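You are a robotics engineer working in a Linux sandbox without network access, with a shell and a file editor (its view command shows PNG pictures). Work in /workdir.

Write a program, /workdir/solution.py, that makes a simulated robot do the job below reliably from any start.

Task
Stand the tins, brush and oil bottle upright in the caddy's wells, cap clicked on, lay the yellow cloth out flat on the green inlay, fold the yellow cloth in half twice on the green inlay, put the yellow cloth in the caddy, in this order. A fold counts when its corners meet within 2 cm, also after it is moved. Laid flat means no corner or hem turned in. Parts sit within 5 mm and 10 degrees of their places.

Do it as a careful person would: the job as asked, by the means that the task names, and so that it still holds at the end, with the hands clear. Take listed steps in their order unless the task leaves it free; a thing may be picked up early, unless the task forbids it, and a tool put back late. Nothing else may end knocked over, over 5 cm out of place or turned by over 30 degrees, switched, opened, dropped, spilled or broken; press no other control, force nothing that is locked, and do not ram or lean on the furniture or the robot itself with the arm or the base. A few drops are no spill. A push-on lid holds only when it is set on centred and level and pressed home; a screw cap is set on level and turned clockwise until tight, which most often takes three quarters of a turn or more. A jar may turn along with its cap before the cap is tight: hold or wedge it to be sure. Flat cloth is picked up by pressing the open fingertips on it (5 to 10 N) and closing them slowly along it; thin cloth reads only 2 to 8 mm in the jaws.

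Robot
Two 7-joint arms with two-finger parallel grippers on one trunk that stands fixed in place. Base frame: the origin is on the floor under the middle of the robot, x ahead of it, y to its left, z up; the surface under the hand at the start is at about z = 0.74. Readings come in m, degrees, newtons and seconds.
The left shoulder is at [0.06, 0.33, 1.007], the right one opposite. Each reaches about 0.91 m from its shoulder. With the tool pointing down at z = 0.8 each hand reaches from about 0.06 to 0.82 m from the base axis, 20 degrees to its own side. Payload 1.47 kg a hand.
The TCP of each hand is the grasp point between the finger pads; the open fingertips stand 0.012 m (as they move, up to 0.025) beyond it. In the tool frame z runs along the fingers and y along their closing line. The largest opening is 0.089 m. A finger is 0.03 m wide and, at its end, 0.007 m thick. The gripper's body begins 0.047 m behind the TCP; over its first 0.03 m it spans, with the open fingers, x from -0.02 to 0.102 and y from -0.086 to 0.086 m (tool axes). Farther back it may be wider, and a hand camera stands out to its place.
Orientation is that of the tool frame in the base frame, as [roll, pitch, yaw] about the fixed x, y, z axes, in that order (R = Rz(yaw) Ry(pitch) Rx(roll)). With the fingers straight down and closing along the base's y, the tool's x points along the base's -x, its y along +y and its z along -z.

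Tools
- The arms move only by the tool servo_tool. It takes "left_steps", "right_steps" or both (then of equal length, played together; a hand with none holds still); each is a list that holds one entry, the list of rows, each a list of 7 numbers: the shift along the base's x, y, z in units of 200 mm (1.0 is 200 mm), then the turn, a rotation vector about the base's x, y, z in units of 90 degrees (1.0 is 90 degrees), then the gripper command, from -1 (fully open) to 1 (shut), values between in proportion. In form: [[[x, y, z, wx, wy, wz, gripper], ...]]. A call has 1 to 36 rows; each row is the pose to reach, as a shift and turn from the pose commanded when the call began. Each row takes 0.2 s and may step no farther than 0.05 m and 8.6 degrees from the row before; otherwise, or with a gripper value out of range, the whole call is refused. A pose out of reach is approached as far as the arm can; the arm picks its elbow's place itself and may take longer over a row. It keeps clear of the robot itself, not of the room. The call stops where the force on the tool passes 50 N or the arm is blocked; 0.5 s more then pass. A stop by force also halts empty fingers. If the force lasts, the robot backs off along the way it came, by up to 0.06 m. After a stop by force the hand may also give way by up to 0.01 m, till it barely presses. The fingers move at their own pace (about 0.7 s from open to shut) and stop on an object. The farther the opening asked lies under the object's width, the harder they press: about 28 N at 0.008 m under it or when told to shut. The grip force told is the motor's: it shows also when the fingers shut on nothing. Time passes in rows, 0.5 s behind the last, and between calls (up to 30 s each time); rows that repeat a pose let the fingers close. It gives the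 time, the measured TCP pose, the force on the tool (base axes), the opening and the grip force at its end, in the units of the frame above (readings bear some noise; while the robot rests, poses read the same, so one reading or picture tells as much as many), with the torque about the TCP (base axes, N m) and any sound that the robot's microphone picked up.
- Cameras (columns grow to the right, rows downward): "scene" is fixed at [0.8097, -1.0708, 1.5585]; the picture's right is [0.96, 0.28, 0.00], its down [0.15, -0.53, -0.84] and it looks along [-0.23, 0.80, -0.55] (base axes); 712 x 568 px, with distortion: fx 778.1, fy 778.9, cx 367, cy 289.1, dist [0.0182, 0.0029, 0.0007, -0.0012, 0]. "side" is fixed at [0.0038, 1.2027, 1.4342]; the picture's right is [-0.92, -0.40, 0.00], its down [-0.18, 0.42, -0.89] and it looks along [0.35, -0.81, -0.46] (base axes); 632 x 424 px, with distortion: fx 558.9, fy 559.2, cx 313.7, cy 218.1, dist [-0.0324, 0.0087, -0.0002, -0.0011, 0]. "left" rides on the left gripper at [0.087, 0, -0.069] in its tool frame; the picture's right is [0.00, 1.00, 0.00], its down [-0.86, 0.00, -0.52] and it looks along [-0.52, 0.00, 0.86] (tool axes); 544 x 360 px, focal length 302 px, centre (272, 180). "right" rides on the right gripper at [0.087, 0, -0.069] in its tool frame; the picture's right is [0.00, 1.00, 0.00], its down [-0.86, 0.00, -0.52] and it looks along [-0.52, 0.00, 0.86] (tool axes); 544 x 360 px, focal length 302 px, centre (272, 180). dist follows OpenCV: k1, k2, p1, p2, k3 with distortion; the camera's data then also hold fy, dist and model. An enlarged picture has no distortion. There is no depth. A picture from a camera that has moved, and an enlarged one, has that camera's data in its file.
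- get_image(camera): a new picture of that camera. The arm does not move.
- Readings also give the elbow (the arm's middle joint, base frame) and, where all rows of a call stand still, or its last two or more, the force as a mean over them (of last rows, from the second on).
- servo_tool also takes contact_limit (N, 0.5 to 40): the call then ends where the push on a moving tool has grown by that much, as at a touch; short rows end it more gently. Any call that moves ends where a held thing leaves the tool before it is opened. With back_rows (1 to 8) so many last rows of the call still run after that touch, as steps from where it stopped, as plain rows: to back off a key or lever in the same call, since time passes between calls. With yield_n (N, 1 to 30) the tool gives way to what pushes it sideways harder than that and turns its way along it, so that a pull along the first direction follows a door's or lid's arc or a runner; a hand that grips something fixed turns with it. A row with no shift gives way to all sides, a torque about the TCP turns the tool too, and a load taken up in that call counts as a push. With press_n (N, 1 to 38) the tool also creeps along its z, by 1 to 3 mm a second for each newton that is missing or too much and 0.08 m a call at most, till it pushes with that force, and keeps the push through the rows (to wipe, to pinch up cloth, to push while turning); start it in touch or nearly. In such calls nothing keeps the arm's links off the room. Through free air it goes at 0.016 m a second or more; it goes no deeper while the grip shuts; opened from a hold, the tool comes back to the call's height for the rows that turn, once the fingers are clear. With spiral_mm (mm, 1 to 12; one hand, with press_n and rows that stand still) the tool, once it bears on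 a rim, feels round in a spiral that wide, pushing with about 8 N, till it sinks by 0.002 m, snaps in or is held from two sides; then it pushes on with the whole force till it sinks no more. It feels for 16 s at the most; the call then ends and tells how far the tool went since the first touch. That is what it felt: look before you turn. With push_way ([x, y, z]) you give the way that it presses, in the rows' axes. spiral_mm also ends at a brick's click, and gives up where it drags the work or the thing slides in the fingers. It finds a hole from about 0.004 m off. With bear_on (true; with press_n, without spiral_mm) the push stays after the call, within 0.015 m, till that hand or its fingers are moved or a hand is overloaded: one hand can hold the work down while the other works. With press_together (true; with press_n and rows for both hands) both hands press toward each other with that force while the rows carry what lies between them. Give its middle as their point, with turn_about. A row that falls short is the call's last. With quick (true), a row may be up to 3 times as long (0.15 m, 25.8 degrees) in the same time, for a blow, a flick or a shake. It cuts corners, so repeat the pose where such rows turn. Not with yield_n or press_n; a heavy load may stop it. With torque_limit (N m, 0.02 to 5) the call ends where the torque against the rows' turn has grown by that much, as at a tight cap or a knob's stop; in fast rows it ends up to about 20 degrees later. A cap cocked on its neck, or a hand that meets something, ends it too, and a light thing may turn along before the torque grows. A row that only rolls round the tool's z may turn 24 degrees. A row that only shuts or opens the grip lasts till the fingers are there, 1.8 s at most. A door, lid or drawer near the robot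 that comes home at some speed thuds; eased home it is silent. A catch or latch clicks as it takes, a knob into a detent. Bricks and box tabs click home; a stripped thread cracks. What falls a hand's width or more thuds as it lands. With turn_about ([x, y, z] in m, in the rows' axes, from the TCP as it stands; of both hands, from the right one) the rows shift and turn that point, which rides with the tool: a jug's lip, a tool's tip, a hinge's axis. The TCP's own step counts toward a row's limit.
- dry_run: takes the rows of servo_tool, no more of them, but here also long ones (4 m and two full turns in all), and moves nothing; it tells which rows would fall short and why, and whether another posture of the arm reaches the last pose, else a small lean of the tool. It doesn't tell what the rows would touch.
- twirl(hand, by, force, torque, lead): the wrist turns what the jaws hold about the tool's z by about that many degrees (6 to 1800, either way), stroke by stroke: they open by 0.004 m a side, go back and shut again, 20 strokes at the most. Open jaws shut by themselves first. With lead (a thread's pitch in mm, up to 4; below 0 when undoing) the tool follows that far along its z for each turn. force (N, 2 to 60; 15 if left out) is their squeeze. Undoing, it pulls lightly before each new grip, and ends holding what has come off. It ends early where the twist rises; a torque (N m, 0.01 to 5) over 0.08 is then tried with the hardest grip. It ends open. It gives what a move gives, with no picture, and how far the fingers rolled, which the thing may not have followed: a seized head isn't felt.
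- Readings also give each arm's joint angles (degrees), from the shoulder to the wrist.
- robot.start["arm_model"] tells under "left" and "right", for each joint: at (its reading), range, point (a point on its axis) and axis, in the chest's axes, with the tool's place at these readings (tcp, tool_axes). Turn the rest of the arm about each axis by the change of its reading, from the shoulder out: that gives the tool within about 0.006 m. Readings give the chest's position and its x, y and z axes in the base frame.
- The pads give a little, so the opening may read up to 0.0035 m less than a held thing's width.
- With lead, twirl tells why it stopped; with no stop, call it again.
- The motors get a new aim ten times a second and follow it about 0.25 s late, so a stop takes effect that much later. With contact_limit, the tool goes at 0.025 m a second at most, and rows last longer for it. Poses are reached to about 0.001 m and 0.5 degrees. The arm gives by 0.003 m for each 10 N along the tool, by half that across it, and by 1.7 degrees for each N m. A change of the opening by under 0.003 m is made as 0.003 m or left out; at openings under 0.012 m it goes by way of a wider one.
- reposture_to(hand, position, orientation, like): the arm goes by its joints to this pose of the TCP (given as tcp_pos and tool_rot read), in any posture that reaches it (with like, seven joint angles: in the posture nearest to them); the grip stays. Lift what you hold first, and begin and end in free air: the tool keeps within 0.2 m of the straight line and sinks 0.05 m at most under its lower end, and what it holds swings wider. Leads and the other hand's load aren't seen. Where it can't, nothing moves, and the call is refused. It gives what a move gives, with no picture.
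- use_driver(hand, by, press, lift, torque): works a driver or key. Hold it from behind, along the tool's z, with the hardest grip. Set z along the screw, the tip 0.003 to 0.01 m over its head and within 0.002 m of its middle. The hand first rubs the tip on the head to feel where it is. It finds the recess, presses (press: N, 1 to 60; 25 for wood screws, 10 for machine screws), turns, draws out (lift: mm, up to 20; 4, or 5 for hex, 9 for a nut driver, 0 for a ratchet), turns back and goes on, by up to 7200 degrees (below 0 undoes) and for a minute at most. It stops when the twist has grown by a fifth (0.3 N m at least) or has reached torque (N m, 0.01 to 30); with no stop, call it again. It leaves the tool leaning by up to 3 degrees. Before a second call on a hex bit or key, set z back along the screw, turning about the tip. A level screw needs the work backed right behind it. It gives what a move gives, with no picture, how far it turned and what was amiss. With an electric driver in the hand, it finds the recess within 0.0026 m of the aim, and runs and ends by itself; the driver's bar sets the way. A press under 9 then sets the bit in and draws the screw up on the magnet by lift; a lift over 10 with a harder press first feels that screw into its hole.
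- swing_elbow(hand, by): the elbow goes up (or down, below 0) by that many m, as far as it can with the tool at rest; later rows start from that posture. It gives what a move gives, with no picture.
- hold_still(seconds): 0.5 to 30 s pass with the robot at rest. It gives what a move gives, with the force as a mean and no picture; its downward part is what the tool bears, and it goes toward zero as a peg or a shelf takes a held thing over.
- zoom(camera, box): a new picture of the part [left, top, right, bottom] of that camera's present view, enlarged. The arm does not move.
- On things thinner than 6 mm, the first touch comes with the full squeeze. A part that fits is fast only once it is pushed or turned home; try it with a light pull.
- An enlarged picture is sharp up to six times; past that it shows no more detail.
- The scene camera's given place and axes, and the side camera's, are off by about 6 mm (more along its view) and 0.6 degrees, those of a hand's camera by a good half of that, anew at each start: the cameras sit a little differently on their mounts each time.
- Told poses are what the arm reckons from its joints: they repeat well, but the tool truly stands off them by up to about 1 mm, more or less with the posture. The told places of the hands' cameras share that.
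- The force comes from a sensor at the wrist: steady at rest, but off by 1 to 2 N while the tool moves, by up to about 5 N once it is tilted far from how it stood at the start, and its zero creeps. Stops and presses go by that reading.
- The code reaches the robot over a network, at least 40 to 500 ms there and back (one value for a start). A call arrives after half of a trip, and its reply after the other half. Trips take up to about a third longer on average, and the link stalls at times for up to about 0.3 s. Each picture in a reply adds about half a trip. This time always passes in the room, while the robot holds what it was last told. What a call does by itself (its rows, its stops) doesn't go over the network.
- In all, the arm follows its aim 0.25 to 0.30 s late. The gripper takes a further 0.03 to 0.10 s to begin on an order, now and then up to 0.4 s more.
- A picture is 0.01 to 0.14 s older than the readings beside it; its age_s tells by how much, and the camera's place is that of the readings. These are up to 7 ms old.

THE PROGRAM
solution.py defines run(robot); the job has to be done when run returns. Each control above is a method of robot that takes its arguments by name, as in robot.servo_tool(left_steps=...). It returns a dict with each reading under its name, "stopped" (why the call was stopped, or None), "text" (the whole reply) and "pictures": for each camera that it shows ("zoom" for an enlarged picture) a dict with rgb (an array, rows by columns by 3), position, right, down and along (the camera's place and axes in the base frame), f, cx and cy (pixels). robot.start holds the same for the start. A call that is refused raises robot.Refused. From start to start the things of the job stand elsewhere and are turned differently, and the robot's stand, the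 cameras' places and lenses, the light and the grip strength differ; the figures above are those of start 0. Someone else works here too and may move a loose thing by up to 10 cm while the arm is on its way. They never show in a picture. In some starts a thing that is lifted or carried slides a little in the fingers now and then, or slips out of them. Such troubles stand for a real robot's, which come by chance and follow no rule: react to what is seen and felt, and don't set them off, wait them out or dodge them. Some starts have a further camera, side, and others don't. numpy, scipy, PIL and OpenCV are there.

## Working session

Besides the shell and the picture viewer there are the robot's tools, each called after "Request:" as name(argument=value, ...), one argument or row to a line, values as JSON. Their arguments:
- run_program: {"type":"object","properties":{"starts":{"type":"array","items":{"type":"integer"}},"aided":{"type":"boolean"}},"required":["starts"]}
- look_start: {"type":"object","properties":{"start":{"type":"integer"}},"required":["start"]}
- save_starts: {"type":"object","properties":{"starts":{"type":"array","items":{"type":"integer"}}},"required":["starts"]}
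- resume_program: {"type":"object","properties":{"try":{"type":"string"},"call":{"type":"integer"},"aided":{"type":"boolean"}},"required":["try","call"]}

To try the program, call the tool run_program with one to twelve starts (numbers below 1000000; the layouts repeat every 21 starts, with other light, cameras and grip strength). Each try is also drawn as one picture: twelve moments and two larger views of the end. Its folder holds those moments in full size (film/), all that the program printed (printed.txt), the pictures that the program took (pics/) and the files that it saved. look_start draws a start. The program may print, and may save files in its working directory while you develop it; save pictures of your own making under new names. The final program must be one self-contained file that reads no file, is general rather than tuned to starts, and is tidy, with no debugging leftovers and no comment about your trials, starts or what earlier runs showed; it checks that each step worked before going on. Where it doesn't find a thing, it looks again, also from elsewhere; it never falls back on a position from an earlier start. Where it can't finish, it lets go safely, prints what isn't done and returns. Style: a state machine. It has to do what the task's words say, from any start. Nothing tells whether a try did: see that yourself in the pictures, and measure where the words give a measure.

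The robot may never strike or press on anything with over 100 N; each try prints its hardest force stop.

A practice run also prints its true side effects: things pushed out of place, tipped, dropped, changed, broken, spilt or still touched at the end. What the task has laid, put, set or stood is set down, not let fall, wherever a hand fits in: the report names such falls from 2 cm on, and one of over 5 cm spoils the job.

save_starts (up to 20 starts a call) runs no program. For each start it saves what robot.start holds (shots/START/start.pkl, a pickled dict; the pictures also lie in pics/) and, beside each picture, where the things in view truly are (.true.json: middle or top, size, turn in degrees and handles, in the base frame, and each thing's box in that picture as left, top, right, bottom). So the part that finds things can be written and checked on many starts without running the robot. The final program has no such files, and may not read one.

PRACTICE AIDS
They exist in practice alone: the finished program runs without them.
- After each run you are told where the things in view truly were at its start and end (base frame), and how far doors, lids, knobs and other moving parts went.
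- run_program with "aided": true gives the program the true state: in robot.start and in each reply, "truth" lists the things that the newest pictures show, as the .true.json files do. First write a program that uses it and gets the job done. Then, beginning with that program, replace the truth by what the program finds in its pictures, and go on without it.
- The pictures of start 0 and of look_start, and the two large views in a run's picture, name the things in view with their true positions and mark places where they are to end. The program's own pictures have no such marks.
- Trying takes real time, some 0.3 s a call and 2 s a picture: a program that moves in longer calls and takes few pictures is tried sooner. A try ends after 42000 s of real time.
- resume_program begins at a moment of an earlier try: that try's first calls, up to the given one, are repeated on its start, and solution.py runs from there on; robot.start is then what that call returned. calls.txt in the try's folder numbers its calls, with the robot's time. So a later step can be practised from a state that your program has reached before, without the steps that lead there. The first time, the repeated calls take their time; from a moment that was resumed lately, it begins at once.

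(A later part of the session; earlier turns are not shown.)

View /tmp/a.png

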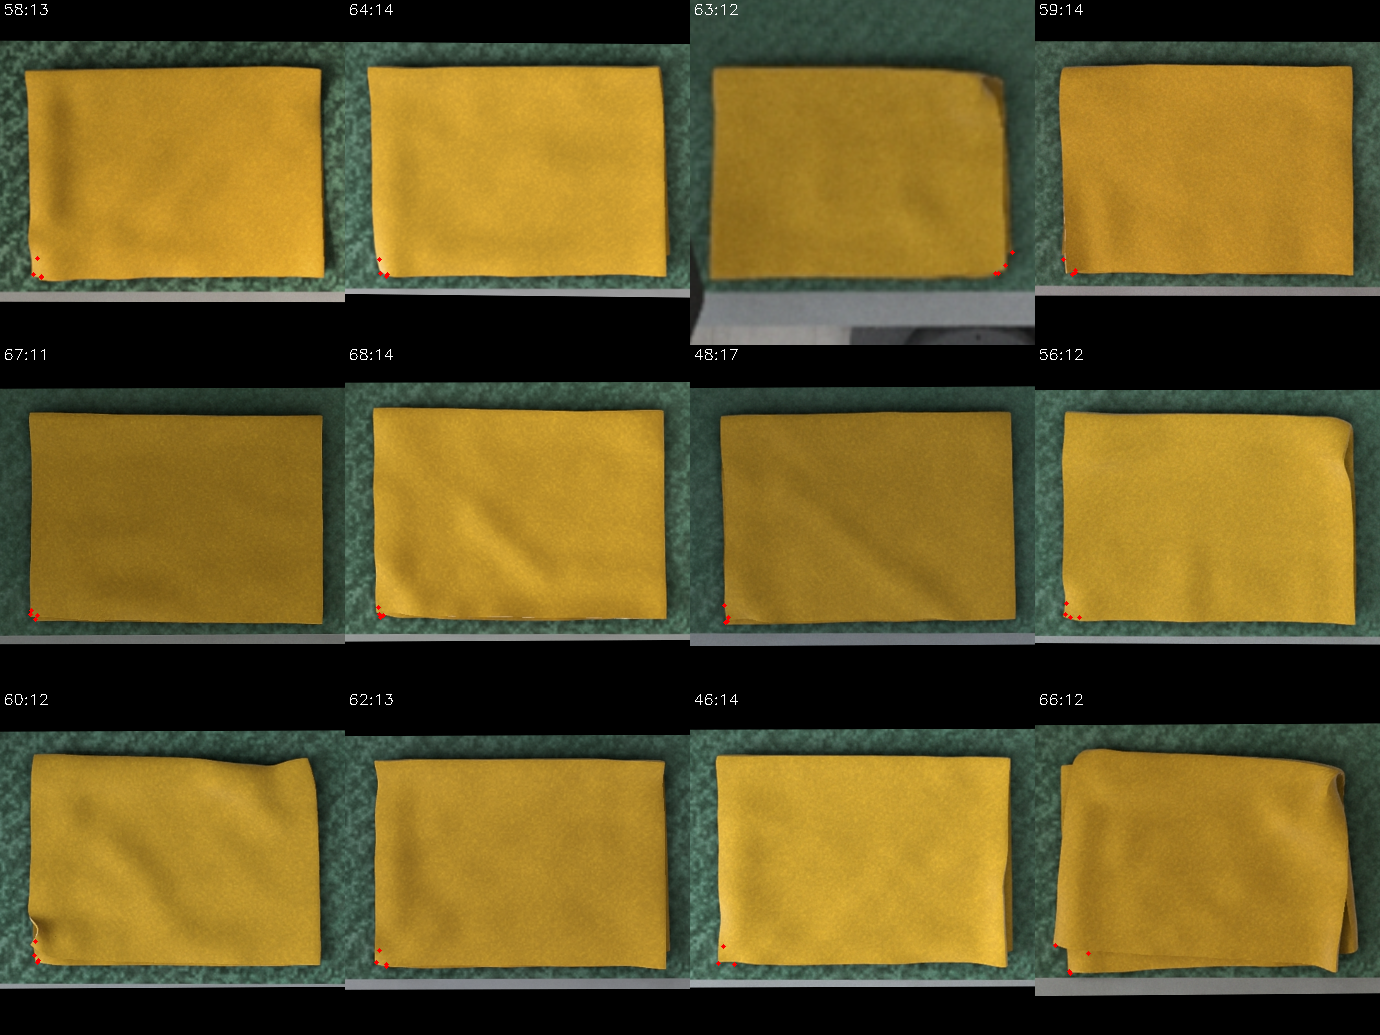

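```bash
cd /workdir; wc -l src/*; cat dev/final.sh; cat src/75_pincher*
```

```text
   350 src/10_motion.py
   210 src/20_camera.py
    80 src/30_edges.py
   158 src/40_shapes.py
   151 src/50_room.py
   115 src/55_scout.py
   120 src/60_grips.py
   276 src/65_stower.py
   219 src/70_cloth.py
   285 src/75_pincher.py
   383 src/80_folder.py
   245 src/90_job.py
  2592 total
#!/bin/bash
cd /workdir; cat src/*.py | grep -v '#DBG' > /tmp/final.py; python3 -c "import ast;ast.parse(open('/tmp/final.py').read())"


# ----------------------------------------------------------------------------
# Looking at the cloth, pinching it and letting it go
# ----------------------------------------------------------------------------

# Where the cloth is pinched, the azimuth along which the jaws had best close, and from how wide.
# With `inward` the fingers have to lean that way, so that they bear on the cloth's very edge.
Pinch = collections.namedtuple("Pinch", "point way opening inward", defaults=[None])
DOWN = [0, 0, -1]


def pinching(pinch, level, face, lean):
    """The pose whose fingertips rest on both sides of the pinch's point."""
    q = pose((0, 0, 0), face, lean, pinch.opening)
    heel = -PAD * np.clip(lean / 8, -1, 1)
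    q[:3] = at(pinch.point, level) - axes(q) @ [heel, 0, tip_length(pinch.opening)]
    q[:2] -= 0.008 * np.clip(lean / 15, -1, 1) * heading(face)
    return q


def swept_spheres(q):
    """The hand, with the points that its fingertips pass as they shut."""
    centres, radii = hand_spheres(q)
    swept = tip_of(q) + np.array(list(itertools.product((-PAD, PAD), np.linspace(-q[6] / 2, q[6] / 2, 9), [0]))) @ axes(q).T
    return np.vstack([centres, swept]), np.pad(radii, (0, len(swept)))


def resting(hand, q, level, by=(0.0, 0.0), opening=0.0):
    """The pose with its tips shifted, and its lowest point at a level."""
    q = moved(by_tip(hand, at(tip_of(q)[:2] + by, level + 0.003), q[3], q[4:6]), opening=opening)
    return moved(q, UP * (level - lowest(q)))


class Hold:
    """The poses in which both hands have the cloth, to be carried about as one."""

    def __init__(self, poses, table):
        self.poses, self.table = poses, table
        left, right = (tip_of(poses[h])[:2] for h in HANDS)
        self.middle, self.span, self.line = (left + right) / 2, norm(left - right), 90 + wrap(azimuth(left - right) - 90)

    def at(self, xy, height, line=90.0, back=0.0):
        """The poses with their middle over xy, the left hand at the azimuth `line` from the right one,
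        and the fingers leaned back toward the cloth that they draw."""
        turn = line - self.line
        spin, half = turning(np.radians(turn) * UP)[:2, :2], heading(line) * self.span / 2
        return {h: by_tip(h, at(xy + SIDE[h] * half, self.table + height), q[3] + turn, spin @ q[4:6] + back * heading(line + 90))
                for h, q in self.poses.items()}

    def straighten(self, xy, height):
        """Takes as much lean out of the hands as they can do without, side by side over xy."""
        leaning = self.poses
        for share in np.linspace(0, 1, 5):
            self.poses = {h: pose(q, q[3], share * q[4:6], q[6]) for h, q in leaning.items()}
            if arms_gap(*self.at(xy, height).values()) > 0.03:
                break

    def lifting(self, xy, height):
        """The stations that lift the cloth and turn it on the way to xy, till the hands stand abreast."""
        first = min(height, 0.15)
        return [self.at(self.middle + share * (xy - self.middle), first + share * (height - first),
                        self.line + share * (90 - self.line)) for share in np.linspace(0, 1, 6)]


class Pincher:
    def __init__(self, scout):
        self.scout, self.arms, self.eyes, self.room = scout, scout.arms, scout.eyes, scout.room
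        self.inlay = None

    def overview(self, xy):
        view = self.scout.view_of("left", at(xy, self.room.table), 0.48, (0, -8, -16, -24), (0,))
        if view is None:
            raise Trouble("the left hand cannot look at the inlay")
        return view

    def find_inlay(self):
        for x, y in ((-0.09, 0.3), (-0.15, 0.2), (0.0, 0.35)):
            self.inlay = Inlay.find(self.overview(self.room.caddy.top[:2] + (x, y)), self.room.table)
            if self.inlay:
                caddy = self.room.caddy
                self.inlay.right = max(self.inlay.right, *(caddy.point(*caddy.HALF * (s, 1))[1] + 0.005 for s in (-1, 1)))
                log('   inlay', self.inlay.near, self.inlay.right, self.inlay.left, len(self.inlay.others), self.room.caddy.top, self.room.caddy.yaw, self.eyes.correction['left'].tolist())  #DBG
                return
        raise Trouble("the inlay was not found")

    def look(self):
        """The cloth as it lies now, from as many places as it takes to see all of it."""
        inlay, level = self.inlay, self.room.table + 0.002
        plan = Plan((inlay.near - 0.1, inlay.right - 0.3), (inlay.near + 0.62, inlay.right + 0.6), 0.001)
        spots = np.array([(0.17, 0.18), (0.05, 0.18), (0.3, 0.18), (0.2, -0.02), (0.2, 0.38)]) + (inlay.near, inlay.right)
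        self.scout.travel({"left": viewing(at(spots[0], level), 0.48), "right": Scout.PARKED["right"]})
        views = []
        for spot in spots:
            views.append(self.overview(spot))
            sheet = Sheet.find(views, plan, level)
            if sheet and sheet.whole:
                break
        if sheet is None:
            raise Trouble("the cloth was not found")
        if len(views) == 1:
            low, high = sheet.border.min(0) - 0.015, sheet.border.max(0) + 0.015
            views.insert(0, self.eyes.zoom("left", views[0], np.array([at(low, level), at(high, level)])))
            sheet = Sheet.find(views, plan, level) or sheet
        logsheet(self, sheet, views)  #DBG
        return sheet

    def trails(self):
        """Whether the scene camera shows cloth at the table's edge."""
        inlay, view = self.inlay, self.eyes.look("scene")
        strip = Plan((inlay.near - 0.05, inlay.right - 0.02), (inlay.near + 0.005, inlay.left + 0.02), 0.004)
        return cloth_coloured(strip.lay(view, self.room.table)[0] * (view.grey.mean() / view.grey)).sum() > 12

    def floor(self, xy):
        """The height of what the cloth lies on."""
        return self.room.caddy.tray()[2] if self.room.caddy.over_tray(at(xy, 0)) else self.room.table

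    def wrists_clear(self, poses):
        return all(norm(q[4:6]) < 50 and self.room.clearance(*wrist_spheres(h, q)) > 0.01 for h, q in poses.items())

    def stances(self, hand, pinch, turn=0.0, offs=(0,)):
        """Poses for a pinch with their costs, cheapest first; the hand has to be free to turn on by `turn`."""
        found, out, level = [], outward(hand, pinch.point), self.floor(pinch.point)
        for off, side in itertools.product(offs, (90, -90)):
            face = out + wrap(pinch.way + off + side - out)
            for lean in range(-24, 49, 6):
                q = pinching(pinch, level, face, lean)
                if pinch.inward is not None and q[4:6] @ pinch.inward < 11:
                    continue
                if abs(face - out) < 160 and abs(face + turn - out) < 155 and in_reach(hand, q) and self.wrists_clear({hand: q}):
                    centres, radii = swept_spheres(moved(q, 0.004 * UP))
                    if min(self.room.clearance(centres, radii), self.inlay.clearance(centres, radii)) > 0.0035:
                        found.append((abs(off) / 25 + abs(lean) / 30 + (lean / 40) ** 2 + abs(face + turn / 2 - out) / 300, q))
        return sorted(found, key=lambda f: f[0])[:30]

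    def holds_for(self, pinches, xy, height, offs=(0,)):
        """The handiest holds at two pinches, {hand: pinch}, that can be lifted to over xy: [(cost, hold)]."""
        turn = wrap(90 - azimuth(pinches["left"].point - pinches["right"].point))
        options = [[(cost, q, arm_spheres(h, q)) for cost, q in self.stances(h, pinches[h], turn, offs)] for h in HANDS]
        found = []
        for (a, left, first), (b, right, second) in sorted(itertools.product(*options), key=lambda o: o[0][0] + o[1][0])[:150]:
            hold = Hold({"left": left, "right": right}, self.room.table)
            gap = gap_between(first, second)
            if gap > 0.015 and all(abs(left[3] - h.poses["left"][3]) + abs(right[3] - h.poses["right"][3]) > 40 for _, h in found):
                gap = min([gap] + [arms_gap(*poses.values()) for poses in hold.lifting(xy, height)])
                found += [(a + b + 20 * max(0, 0.04 - gap), hold)] * (gap > 0.01)
            if len(found) == 3:
                break
        return found

    def least_gap(self, way):
        rows = self.arms.rows(by_hand(way), 0.025, 12)
        return min(map(arms_gap, rows["left"], rows["right"])) if len(rows) == 2 else 1.0

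    def approach(self, poses, onward=()):
        """Brings the hands to just over poses, each from its own side, if the arms can go there and onward."""
        over = {h: moved(q, 0.03 * UP) for h, q in poses.items()}
        aside = {h: drawn_in(h, moved(q, (-0.04, 0.1 * SIDE[h], 0.1))) for h, q in over.items()}
        ways = [self.scout.way_to(over, via=via) for via in (None, aside)]
        for gap, way in sorted(((self.least_gap(way), way) for way in ways), key=lambda w: -min(round(w[0], 2), 0.04)):
            log('   way gap', round(gap, 3), len(way))  #DBG
            if gap > 0.01 and self.arms.can_follow(by_hand(way + [poses, *onward])):
                self.arms.go(by_hand(way))
                return True
        return False

    def load(self, hand):
        """The force on a hand, and the torque about its fingertips."""
        q, force = self.arms.pose(hand), self.arms.force(hand)
        return np.array([force, self.arms.read(hand, "ft_torque") - np.cross(tip_of(q) - q[:3], force)])

    def press(self, poses, force):
        """Comes down from just over poses and presses on the cloth, rocking each hand until both of its
        fingertips bear alike. Returns the reading that stands for the force."""
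        arms = self.arms
        arms.go({h: [moved(q, 0.013 * UP)] for h, q in poses.items()}, step=0.012)
        idle = {h: self.load(h) for h in poses}
        reading = float(np.clip(force + np.mean([load[0, 2] for load in idle.values()]), 2, 30))
        rock = {h: np.zeros(7) for h in poses}
        arms.move({h: [moved(q, 0.005 * UP)] for h, q in poses.items()})
        for _ in range(7):
            arms.move({h: [arms.pose(h) + rock[h]] * 4 for h in poses}, press_n=reading, push_way=DOWN)
            even = True
            for h, q in poses.items():
                push, torque = self.load(h) - idle[h]
                line, lever = unit(axes(q)[:2, 1]), q[6] / 2 + 0.0035
                uneven = across(torque) @ line / (force * lever)
                rock[h][4:6] = line * np.clip(uneven, -1, 1) * 0.9
                even &= push[2] > 0.6 * force and (abs(uneven) < 0.15 or q[6] == 0)
                log('   press', h, round(push[2], 1), round(uneven, 2), arms.pose(h)[4:6].round(2))  #DBG
            if even:
                break
        return reading

    def holds(self, hand):
        return 0.0007 < self.arms.width(hand) < 0.02 and self.arms.opening[hand] < 0.001

    def tighten(self, hands):
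        """Shuts the jaws once more where the cloth has given way and left them slack."""
        arms = self.arms
        for _ in range(3):
            slack = [h for h in hands if arms.read(h, "finger_force") < 16]
            if slack:
                log('   SLACK', [(arms.width(h), float(arms.read(h, "finger_force"))) for h in slack])  #DBG
                arms.move({h: [moved(arms.pose(h), opening=opening) for opening in (0.007, 0.0, 0.0)] for h in slack})

    def nip(self, poses, force):
        """Presses the open fingertips on the cloth and shuts them slowly. Returns the reading that stands for the force."""
        arms = self.arms
        reading = self.press(poses, force)
        arms.move({h: [moved(arms.pose(h), opening=share * q[6]) for share in (*np.linspace(1, 0, 9), 0, 0)]
                   for h, q in poses.items()}, press_n=reading, push_way=DOWN)
        self.tighten(poses)
        log('   NIP', force, [arms.width(h) for h in poses])  #DBG
        return reading

    def scoop(self, hand, q, inward, force):
        """Sweeps the cloth's edge toward the inner finger, which stays still, and squeezes it only once the
        fingertips are off the table, so that the layers do not slide on each other. Tells whether it is held."""
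        arms = self.arms
        reading = self.press({hand: q}, force)
        arms.move({hand: [moved(arms.pose(hand), at(inward, 0) * (q[6] - opening) / 2, opening=opening)
                          for opening in (*np.linspace(q[6], 0.014, 7), 0.014, 0.014)]}, press_n=reading, push_way=DOWN)
        raised = moved(arms.pose(hand), 0.008 * UP)
        arms.move({hand: [raised] + [moved(raised, opening=0.0)] * 2})
        self.tighten([hand])
        log('   PINCH', 0.0, [arms.width(hand)])  #DBG
        return self.holds(hand)

    def unpinch(self, poses, reading):
        """Opens the pressing fingertips again, which draws the cloth out flat, and lifts them off it."""
        arms = self.arms
        arms.move({h: [moved(arms.pose(h), opening=share * q[6]) for share in (0.25, 0.5, 0.75, 1, 1, 1)]
                   for h, q in poses.items()}, press_n=reading, push_way=DOWN)
        arms.move({h: [moved(arms.pose(h), 0.008 * UP)] for h in poses})

    def lift(self, hands, height):
        """Lifts the pinched cloth a little and tells whether all hands hold it."""
        arms = self.arms
        arms.move({h: [arms.pose(h)] * 3 for h in hands}, press_n=3, push_way=DOWN)
        arms.go({h: [moved(arms.pose(h), share * height * UP) for share in (0.4, 1)] for h in hands})
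        log('   PINCH', 0.0, [arms.width(h) for h in hands], [arms.pose(h)[3:].round(3).tolist() for h in hands])  #DBG
        return all(self.holds(h) for h in hands)

    def pinch(self, poses, force, lift=0.025):
        self.nip(poses, force)
        return self.lift(poses, lift)

    def carry(self, stations, **options):
        self.arms.go(by_hand(stations), **options)
        if not all(self.holds(h) for h in stations[0]):
            raise Trouble("the cloth has slipped out")

    def lowered(self, poses, height):
        return {h: resting(h, q, self.room.table + height) for h, q in poses.items()}

    def let_go(self, hands, level, stroke=(0.0, 0.0)):
        """Opens the jaws, strokes the pinched bit down with their tips at a level, and lifts them."""
        arms, ways = self.arms, {}
        for h in hands:
            q = arms.pose(h)
            height = max(level, lowest(q)) if arms.force(h)[2] > 8 else level
            way = [resting(h, q, height, share * np.array(stroke), 0.02) for share in (0.33, 0.67, 1)]
            ways[h] = way + [moved(way[-1], 0.05 * UP)]
        arms.move({h: [moved(arms.pose(h), opening=0.014)] for h in hands})
        arms.move(ways)

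    def set_down(self, hands=HANDS):
        """Lowers what the hands hold onto the inlay, where they are, and lets go."""
        self.arms.move(by_hand([self.lowered({h: self.arms.pose(h) for h in hands}, 0.012)]), step=0.02, contact_limit=8)
        self.let_go(hands, min(lowest(self.arms.pose(h)) for h in hands))

    def bring_back(self):
        """Draws cloth that one hand or both still hold over the inlay and sets it down there."""
        arms, inlay = self.arms, self.inlay
        hands = [h for h in HANDS if self.holds(h)]
        if hands:
            if len(hands) == 1:
                self.scout.park(*(h for h in HANDS if h not in hands))
            middle = np.mean([tip_of(arms.pose(h)) for h in hands], axis=0)
            spot = np.array([inlay.near + 0.28, inlay.middle(SHORT), self.room.table + 0.09])
            lift = UP * max(0, spot[2] - middle[2])
            arms.move({h: [by_tip(h, tip_of(arms.pose(h)) + by, arms.pose(h)[3], arms.pose(h)[4:6]) for by in (lift, spot - middle)]
                       for h in hands}, step=0.03)
            self.set_down(hands)
```

```bash
cd /workdir; cat src/80_folder*
```

```text
# ----------------------------------------------------------------------------
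# Spreading, squaring and folding the cloth, and putting it away
# ----------------------------------------------------------------------------

class Folder(Pincher):
    OFFS = (0, 15, -15, 30, -30, 45, -45, 60, -60, 75, -75)
    HIGH = 0.44
    STRIP = 0.007
    RETAKES = ((-0.003, 0.0, 0.044, 0), (0.003, 0.006, 0.044, 0), (0.0, -0.002, 0.048, 2), (0.0, 0.006, 0.038, 3.5))
    ASLANT = ((0.09, -0.09, 0.47), (0.07, -0.1, 0.4), (0.17, -0.02, 0.19), (0.28, 0.07, 0.05), (0.32, 0.1, 0.02))

    def __init__(self, scout):
        super().__init__(scout)
        self.missed = []
        self.crosswise = False
        self.creased = {"near": False, "far": False}
        self.curls = {1: 0.0, -1: 0.0}
        self.top = 1

    # Spreading

    @staticmethod
    def corner_pinch(corner, toward):
        """A pinch in a corner that closes square to its side that leads toward another corner."""
        inward = unit(corner.sides.sum(0))
        along, other = sorted(corner.sides, key=lambda side: -side @ unit(toward - corner.tip))
        if corner.sharp > 0.4 and abs(along @ other) < 0.35:
            return Pinch(corner.tip + 0.016 * along + 0.0105 * other, azimuth(across(along)), 0.043)
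        return Pinch(corner.tip + 0.022 * inward, azimuth(inward), 0.046)

    def corner_pairs(self, sheet, wanted):
        """Corners for the left and the right hand, best those near the wanted points,
        else the cloth's own that end a whole short side: [(score, a, b)]."""
        options = []
        corners = [c for c in sheet.corners if c.tip[0] > self.inlay.near - 0.02]
        for a, b in itertools.permutations(corners, 2):
            span, line = norm(a.tip - b.tip), unit(a.tip - b.tip)
            if span > 0.12 and abs(wrap(90 - azimuth(line))) < 115:
                between = b.tip + np.linspace(0.15, 0.85, 8)[:, None] * span * line
                edge = ramp(np.mean([sheet.off_outline(p) for p in between]), 0.018, 0.008) * max(a.sharp, b.sharp)
                ahead = ramp(-(sheet.middle - a.tip) @ across(line), 0.0, 0.05) * ramp(line[1], 0.3, 0.8)
                whole = max(4 * ramp(abs(span - SHORT + 0.002), 0.02, 0.01), 2.5 * ramp(abs(span - LONG), 0.02, 0.01),
                            1.5 * ramp(abs(span - 0.285), 0.07, 0.035))
                score = (1.5 * (a.sharp + b.sharp) + 5 * min(span, 0.3) + edge * (1.5 + 1.2 * ahead + whole)
                         - 2 * (span > LONG + 0.025) - 4 * (self.crosswise and span > 0.35)
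                         - sum(0.8 for p in self.missed for c in (a, b) if norm(p - c.tip) < 0.04)
                         + sum(6 for p in wanted for c in (a, b) if norm(p - c.tip) < 0.04))
                options.append((score, a, b))
        return sorted(options, key=lambda o: -o[0])

    def take_corners(self, sheet, xy, wanted):
        """Pinches the cloth at the best two corners that can be reached and lifted; None if it isn't held."""
        pairs, options = self.corner_pairs(sheet, wanted), []
        for score, a, b in pairs[:30]:
            if len(options) < 8:
                pinches = {"left": self.corner_pinch(a, b.tip), "right": self.corner_pinch(b, a.tip)}
                options += [(score - 0.4 * cost, hold, a, b) for cost, hold in self.holds_for(pinches, xy, self.HIGH, self.OFFS)]
        for score, hold, a, b in sorted(options, key=lambda o: -o[0]):
            if self.approach(hold.poses, hold.lifting(xy, self.HIGH)):
                log('   choose', round(score, 2), round(pairs[0][0], 2), round(hold.line), [(c.tip.round(3).tolist(), round(c.sharp, 2)) for c in (a, b)])  #DBG
                self.missed += [a.tip, b.tip]
                if self.pinch(hold.poses, 6):
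                    return hold
                self.missed = self.missed[:-2] + [c.tip for h, c in zip(HANDS, (a, b)) if not self.holds(h)]
                self.set_down()
                return None
        self.fetch(sheet)
        return None

    def fetch(self, sheet):
        """Draws the cloth toward the near middle of the lane with one hand, so that other corners come in reach."""
        inlay = self.inlay
        goal = np.array([inlay.near + 0.15, inlay.middle(SHORT)])
        inner = sheet.border[::25] + 0.03 * np.array([unit(sheet.middle - p) for p in sheet.border[::25]])
        spots = [p for p in inner if p[0] > inlay.near + 0.01 and all(norm(p - other) > 0.04 for other in self.missed)]
        by = goal - sheet.middle if norm(goal - sheet.middle) > 0.05 else np.array([0.1, 0.0])
        for spot, hand in itertools.product(sorted(spots, key=lambda p: -p @ by)[:12], HANDS):
            for _, q in self.stances(hand, Pinch(spot, azimuth(by), 0.05), 0, self.OFFS)[:1]:
                end = np.maximum(spot + by, (inlay.near + 0.04, inlay.right + 0.04))
                there = {hand: by_tip(hand, at(end, self.room.table + 0.06), q[3], q[4:6])}
                self.scout.park(*HANDS)
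                if self.approach({hand: q}, [there]):
                    self.missed.append(spot)
                    if self.pinch({hand: q}, 8, lift=0.05):
                        self.carry([there], step=0.03)
                    return self.set_down([hand])
        raise Trouble("no part of the cloth can be reached")

    def drape(self, hold, y, low, end):
        """Lowers the hanging cloth before the table's edge and draws it along the line y onto the inlay,
        as far as x = end or until nothing trails."""
        near = self.inlay.near
        limit = near + 0.2
        while limit < near + LONG + 0.03 and self.wrists_clear(hold.at((limit + 0.005, y), 0.003)):
            limit += 0.005
        before, last = near - 0.06, min(near + LONG - 0.012, limit - 0.03)
        end = min(end, last)
        log('   DRAPE', round(end - near, 3), round(limit - near, 3))  #DBG
        self.carry([hold.at((before, y), self.HIGH)] + [hold.at((before, y), low)] * 3)
        self.carry([hold.at((before + share * (end - before), y), height)
                    for share, height in ((0.35, 0.6 * low), (0.75, 0.045), (0.95, 0.025))], step=0.03)
        while end < last and self.trails():
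            end = min(end + 0.06, last)
            self.carry([hold.at((end - 0.015, y), 0.025)], step=0.02)
        self.carry([self.lowered(hold.at((end, y), 0.0), 0.004)], step=0.02)
        logcloth2(self, 'laid')  #DBG
        self.let_go(HANDS, self.room.table + 0.003, (min(0.04, limit - end), 0))
        self.missed = []

    def spread(self, sheet, wanted=()):
        """Lifts the cloth by two corners, pulls it taut and lays it out."""
        arms, inlay = self.arms, self.inlay
        aloft = np.array([inlay.near + 0.06, inlay.middle(SHORT)])
        hold = self.take_corners(sheet, aloft, wanted)
        if hold is None:
            return
        creased, self.creased = self.creased, dict.fromkeys(self.creased, False)
        turned_over = (sheet.middle - hold.middle) @ heading(hold.line - 90) > 0.05
        self.carry(hold.lifting(aloft, self.HIGH))
        arms.move({h: [moved(arms.pose(h), (0, SIDE[h] * max(0.02, 0.48 - hold.span) / 2, 0))] for h in HANDS},
                  step=0.02, contact_limit=3)
        hold = Hold({h: arms.pose(h) for h in HANDS}, self.room.table)
        log('   TAUT', round(hold.span, 4), arms.force('left'), arms.force('right'))  #DBG
        by_its_end = sheet.nearly_open and abs(hold.span - 0.265) < 0.035
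        low, length = (0.3, LONG) if by_its_end else (0.16, 0.23)
        ends = ("far", "near") if turned_over else ("near", "far")
        self.creased = {end: by_its_end and creased[was] for end, was in zip(("near", "far"), ends)}
        y = inlay.middle(min(hold.span, LONG - 0.03) + 0.025)
        self.crosswise, hold.span = hold.span > 0.34, min(hold.span - 0.005, 0.33)
        hold.straighten((inlay.near + 0.1, y), 0.1)
        self.carry([hold.at((aloft[0], y), self.HIGH)])
        self.drape(hold, y, low, inlay.near + length)

    def unhem(self, sheet):
        """Spreads the cloth by the long side whose hem stands up; pinched and pulled taut, that is bent back."""
        aside = (1 - self.flatter_side(sheet, 0.3, {1: 0.0, -1: 0.0})) / 2
        self.spread(sheet, [sheet.point(0, aside), sheet.point(1, aside)])

    def peel(self, hand, q):
        """Pinches lightly, anew if need be, until the jaws have the top layer alone; failing that, more layers."""
        for opening, force, thickest in ((0.03, 4, 0.003), (0.027, 4, 0.003), (0.034, 3, 0.003), (0.04, 7, 0.02)):
            if self.pinch({hand: moved(q, opening=opening)}, force, lift=0.012) and self.arms.width(hand) < thickest:
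                return True
            self.arms.shift(hand, opening=0.03)
        return False

    def shake_out(self, sheet):
        """Lifts the cloth by the top layer at one corner, so that its folds fall open, and lays it out aslant.
        As only one hand has it, it stays over the table."""
        inlay, table = self.inlay, self.room.table
        y = inlay.middle(SHORT)
        self.scout.park(*HANDS)
        self.crosswise = False
        self.creased = dict.fromkeys(self.creased, False)
        for corner in sorted(sheet.corners, key=lambda c: norm(c.tip - (inlay.near, inlay.right))
                             + sum(norm(p - c.tip) < 0.04 for p in self.missed)):
            inward = unit(corner.sides.sum(0))
            pinch = Pinch(corner.tip + 0.038 * inward, azimuth(inward), 0.04)
            for hand in sorted(HANDS, key=lambda h: -SIDE[h] * y) * int(pinch.point[0] > inlay.near):
                tips = [at(pinch.point, table + 0.2)] + [(inlay.near + ahead, y + SIDE[hand] * aside, table + height)
                                                        for ahead, aside, height in self.ASLANT]
                for _, q in self.stances(hand, pinch, 0, self.OFFS)[:2]:
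                    way = [{hand: by_tip(hand, np.array(tip), q[3])} for tip in tips]
                    if self.approach({hand: q}, way):
                        self.missed.append(corner.tip)
                        if self.peel(hand, q):
                            self.carry(way[:2])
                            self.carry(way[2:] + [self.lowered(way[-1], 0.004)], step=0.03)
                            self.let_go([hand], table + 0.003, 0.025 * unit((1, SIDE[hand])))
                            self.missed = []
                        return
        self.fetch(sheet)

    # Shifting it with the fingertips

    def touch(self, spots, ways, force):
        """Presses the shut fingertips on the cloth at spots from which they can slide on by ways, both given by hand.
        Returns the reading that stands for the force, or None if they cannot get there."""
        ends = {}
        for h, spot in spots.items():
            out, level = outward(h, spot), self.floor(spot)
            ends[h] = resting(h, by_tip(h, at(spot + ways[h], level), out + wrap(azimuth(ways[h]) - out, 180)), level)
        poses = {h: moved(q, at(-ways[h], 0)) for h, q in ends.items()}
        return self.press(poses, force) if self.wrists_clear(ends) and self.approach(poses, [ends]) else None

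    def slide(self, ways, reading):
        """Slides the pressing fingertips by ways and lifts them."""
        arms = self.arms
        arms.move({h: [moved(arms.pose(h), at(way, 0))] * 3 for h, way in ways.items()},
                  step=max(0.002, *(norm(way) / 10 for way in ways.values())), press_n=reading, push_way=DOWN)
        arms.move({h: [moved(arms.pose(h), 0.04 * UP)] for h in ways})

    def draw(self, choices, ways, force):
        """Draws the cloth by ways with the fingertips, at the first choice of spots that they can get to."""
        for spots in choices:
            reading = self.touch(spots, ways, force)
            if reading:
                return self.slide(ways, reading)

    def settle(self, sheet):
        """Draws the cloth by its far end till all of it is on the inlay."""
        near, right, left = self.inlay.overhang(sheet.border)
        ends = {h: sheet.border[np.argmax(sheet.border @ (1, SIDE[h]))] for h in HANDS}
        by = np.array([0.07 if near > 0.018 else max(near + 0.008, 0.004), max(right + 0.006, 0) - max(left + 0.006, 0)])
        log('   SETTLE', by.round(4))  #DBG
        self.draw([{h: end + inset * unit(sheet.middle - end) for h, end in ends.items()} for inset in np.arange(0.035, 0.13, 0.015)],
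                  {h: by for h in HANDS}, 6)

    def square(self, sheet):
        """Pulls the shorter diagonal of the flat cloth out, so that its corners stand square."""
        choices = [{h: sheet.point(far if SIDE[h] * sheet.skew < 0 else 0.08, 0.5 + 0.42 * SIDE[h]) for h in HANDS}
                   for far in (0.92, 0.88, 0.84)]
        pull = unit(choices[0]["left"] - choices[0]["right"]) * (0.0055 + abs(sheet.skew) / 1.1)
        log('   SQUARE', round(sheet.skew * 1000, 1))  #DBG
        self.draw(choices, {h: SIDE[h] * pull / 2 for h in HANDS}, 7)

    # Folding

    @staticmethod
    def line_pinches(left, right, open_end=None):
        return {h: Pinch(point, azimuth(across(left - right)), 0.044, SIDE[h] * unit(right - left) if h == open_end else None)
                for h, point in zip(HANDS, (left, right))}

    def crease(self, sheet):
        """Creases the near half of the flat cloth along its middle, and draws it flat again. Once the cloth is
        turned over and folded, this half lies under the other, out of the fingers' reach, and bends where it was creased."""
        near_end, middle = sheet.point(0, 0.5), sheet.point(0.5, 0.5)
        line = unit(middle - near_end)
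        points = (near_end + 0.018 * line, middle - 0.04 * line)
        options = [option for order in (1, -1) for option in self.holds_for(self.line_pinches(*points[::order]), np.mean(points, 0), 0.02)]
        for _, hold in sorted(options, key=lambda o: o[0]):
            if self.approach(hold.poses):
                reading = self.nip(hold.poses, 5.5)
                self.creased["near"] = all(map(self.holds, HANDS))
                logcloth2(self, 'creased')  #DBG
                return self.unpinch(hold.poses, reading)
        raise Trouble("the line to be creased cannot be reached")

    def take_line(self, left, right, force, xy, height, open_end=None):
        """Pinches up the cloth at two points and lifts it to over xy, so that it hangs in halves from the line
        through them; None if it isn't held. Where it lies doubled, with an open end at one hand, both layers have
        to be squeezed: the pinch is made anew while the jaws have one alone, or a pleat props them apart."""
        aside, pinches = unit(across(left - right)), self.line_pinches(left, right, open_end)

        def single():
            return open_end and self.arms.width(open_end) < 0.00305

        for _, hold in self.holds_for(pinches, xy, height) + self.holds_for(self.line_pinches(left, right), xy, height):
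            if self.approach(hold.poses, hold.lifting(xy, height)):
                log('   FOLD line', round(hold.line, 1), hold.middle.round(4), round(hold.span, 4))  #DBG
                poses, reading = hold.poses, self.nip(hold.poses, force)
                for shift, deeper, opening, more in self.RETAKES:
                    if single() or open_end and self.arms.width(open_end) > 0.0075:
                        self.unpinch(poses, reading)
                        logcloth2(self, 'unpinched')  #DBG
                        poses = {h: moved(q, at(shift * aside + deeper * pinches[open_end].inward, 0), opening=opening)
                                 for h, q in hold.poses.items()}
                        reading = self.nip(poses, force + more)
                if single():
                    return self.unpinch(poses, reading)
                if not self.lift(HANDS, 0.015):
                    return self.set_down()
                logcloth2(self, 'pinched')  #DBG
                self.carry([hold.at(hold.middle, height, hold.line)] + hold.lifting(xy, height)[1:], step=0.025)
                return hold
        raise Trouble("the line to be folded along cannot be reached")

    def fold_first(self, sheet, force):
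        """Folds the cloth across its length and draws it over the table's edge onto the inlay, the fold ahead.
        A narrow strip of the lower half is left to show: pinched there, it brings the upper half along."""
        near, y = self.inlay.near, self.inlay.middle(SHORT)
        left, right = (sheet.point(0, aside) + unit(sheet.point(1, aside) - sheet.point(0, aside))
                       * ((LONG + sheet.length(aside)) / 4 + 0.001 - self.STRIP / 2) for aside in (1, 0))
        inset = 0.018 * unit(left - right)
        self.curls = {-1: sheet.off_outline(sheet.quad[0]), 1: sheet.off_outline(sheet.quad[1])}
        hold = self.take_line(left - inset, right + inset, force, np.array([near - 0.06, y]), 0.214)
        if hold:
            self.carry([hold.at((near - 0.06, y), 0.124)] * 3, step=0.025)
            way = [hold.at((near + x, y), height) for x, height in ((0.037, 0.074), (0.164, 0.025), (0.214, 0.015))]
            self.carry(way + [self.lowered(way[-1], 0.008)], step=0.02)
            self.let_go(HANDS, self.room.table + 0.012, (0.02, 0))

    def flatter_side(self, sheet, ahead, curls):
        """The side (1 left, -1 right) where the cloth's border stands up less, at a share of the way ahead.
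        Seen from over the other side, it seems to lie the farther out, the higher it stands.
        Corners that were seen to be curled count against their side."""
        level, aside, widths = self.room.table + 0.002, unit(sheet.point(ahead, 1) - sheet.point(ahead, 0)), {}
        self.scout.park("right")
        for side in (1, -1):
            view = self.scout.view_of("left", at(sheet.point(ahead, 0.5 - 0.45 * side), level), 0.37, (0, -8, 12), (0,))
            seen = view and Sheet.find([view], sheet.plan, level)
            keep('side', [bare(view)] if view else [], (self.inlay.near, self.inlay.right))  #DBG
            if seen:
                abreast = np.abs((seen.border - sheet.point(ahead, 0.5)) @ across(aside)) < 0.03
                widths[side] = np.ptp(seen.border[abreast] @ aside)
        log('   SIDES', {side: round(1000 * w, 1) for side, w in widths.items()})  #DBG
        return min(curls, key=lambda side: 1.2 * curls[side] + (widths[side] if len(widths) == 2 else 0))

    def fold_second(self, sheet, force):
        """Folds the cloth across its width in the same way, with the flatter corners on top.
        The fold is left round, to be taken by later."""
        near, y = self.inlay.near, self.inlay.right + 0.23
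        self.top = self.flatter_side(sheet, 0, self.curls)
        far_end, near_end = sheet.point(1, 0.5), sheet.point(0, 0.5)
        line = unit(far_end - near_end)
        points = (far_end - 0.04 * line, near_end + 0.0115 * line)[::self.top]
        hold = self.take_line(*points, force, np.array([near - 0.01, y]), 0.16, HANDS[self.top > 0])
        if hold:
            for height in (0.16, 0.05):
                self.carry([hold.at((near - 0.09, y), height, back=15)] * 2, step=0.025)
            way = [hold.at((near + x, y), height, back=15) for x, height in ((0.01, 0.036), (0.094, 0.025), (0.145, 0.02))]
            self.carry(way + [self.lowered(way[-1], 0.008)], step=0.02)
            logcloth2(self, 'laid')  #DBG
            self.let_go(HANDS, self.room.table + 0.01)

    def press_corners(self, sheet):
        """Presses down the four corners of the twice folded cloth."""
        hand = "right" if self.top > 0 else "left"
        corner = sheet.point(0, (1 + SIDE[hand]) / 2)
        inward = unit(unit(sheet.point(1, (1 + SIDE[hand]) / 2) - corner) + unit(sheet.point(0, 0.5) - corner))
        self.scout.park(*(h for h in HANDS if h != hand))
        self.draw([{hand: corner + 0.02 * inward}], {hand: -1e-4 * inward}, 6)

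    # Putting it away

    def view_tray(self):
        view = self.scout.view_of("right", self.room.caddy.tray(), 0.36)
        if view is None:
            raise Trouble("the right hand cannot look into the tray")
        return view

    def towing(self, start, way):
        """The way from a point into the tray for a cloth that trails toward `way`: [(tip, turn of the cloth)]."""
        caddy = self.room.caddy
        gate, end, inward = caddy.point(0, 0.15)[:2], caddy.point(0, -0.028)[:2], heading(caddy.yaw - 90)
        a, b, c, d = start, start - 0.07 * way, gate - 0.65 * norm(gate - start) * inward, gate
        t = np.linspace(0, 1, 21)[1:, None]
        path = np.vstack([(1 - t) ** 3 * a + 3 * t * (1 - t) ** 2 * b + 3 * t ** 2 * (1 - t) * c + t ** 3 * d,
                          np.linspace(gate, end, 13)[1:]])
        found, trail = [], way
        for last, point in zip([start, *path], path):
            trail = unit(last + 0.07 * trail - point)
            height = np.interp((end - point) @ inward, (0, 0.004, 0.028, 0.09, 0.18, 0.25), (0.016, 0.025, 0.06, 0.07, 0.06, 0.025))
            found.append((at(point, self.room.table + height), wrap(azimuth(trail) - azimuth(way))))
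        return found

    def stow(self, sheet, force):
        """Takes the folded cloth by the middle of its last fold and tows it over the caddy's side into the tray.
        Tells whether it was taken."""
        spine, way = sheet.spine
        pinch = Pinch(spine + 0.0125 * way, azimuth(way), 0.045)
        path = self.towing(spine + 0.035 * way, way)
        for _, q in self.stances("right", pinch, path[-1][1])[:6]:
            stations = [{"right": by_tip("right", tip, q[3] + turn, (1 - k / len(path)) * q[4:6])} for k, (tip, turn) in enumerate(path)]
            if self.approach({"right": q}, stations[2::3] + stations[-1:]):
                if not self.scoop("right", q, way, force):
                    self.set_down(["right"])
                    return False
                logcloth2(self, 'laid')  #DBG
                self.carry(stations, step=0.02)
                logcloth2(self, 'laid')  #DBG
                self.let_go(["right"], self.room.caddy.tray()[2] + 0.01)
                return True
        raise Trouble("the folded cloth cannot be reached")

    def in_tray(self):
        """The cloth as it is seen in the caddy, if all of it lies in the tray, and how far its top layer stands back."""
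        caddy, view = self.room.caddy, self.view_tray()
        level = caddy.tray()[2] + 0.004
        sheet = Sheet.find([view], Plan(caddy.top[:2] - 0.25, caddy.top[:2] + 0.3, 0.001), level)
        logsheet(self, sheet, [view], 'tray')  #DBG
        if sheet and sheet.whole and all(caddy.over_tray(at(p + 0.05 * (sheet.middle - p), 0)) for p in sheet.border[::10]):
            return sheet, sheet.ledge(view, level, self.top < 0)
        return None, 0.0

    def smooth(self, sheet, ledge, force):
        """Strokes the top layer of the cloth in the tray out toward the open side, where its corner stands back."""
        corner, along, inward = sheet.left_corner(self.top < 0)
        log('   SMOOTH', round(ledge * 1000, 1), force)  #DBG
        self.draw([{"right": corner + run * along + (ledge + 0.025) * inward} for run in (0.028, 0.045, 0.07)],
                  {"right": (0.002 - ledge) * inward}, force)
```

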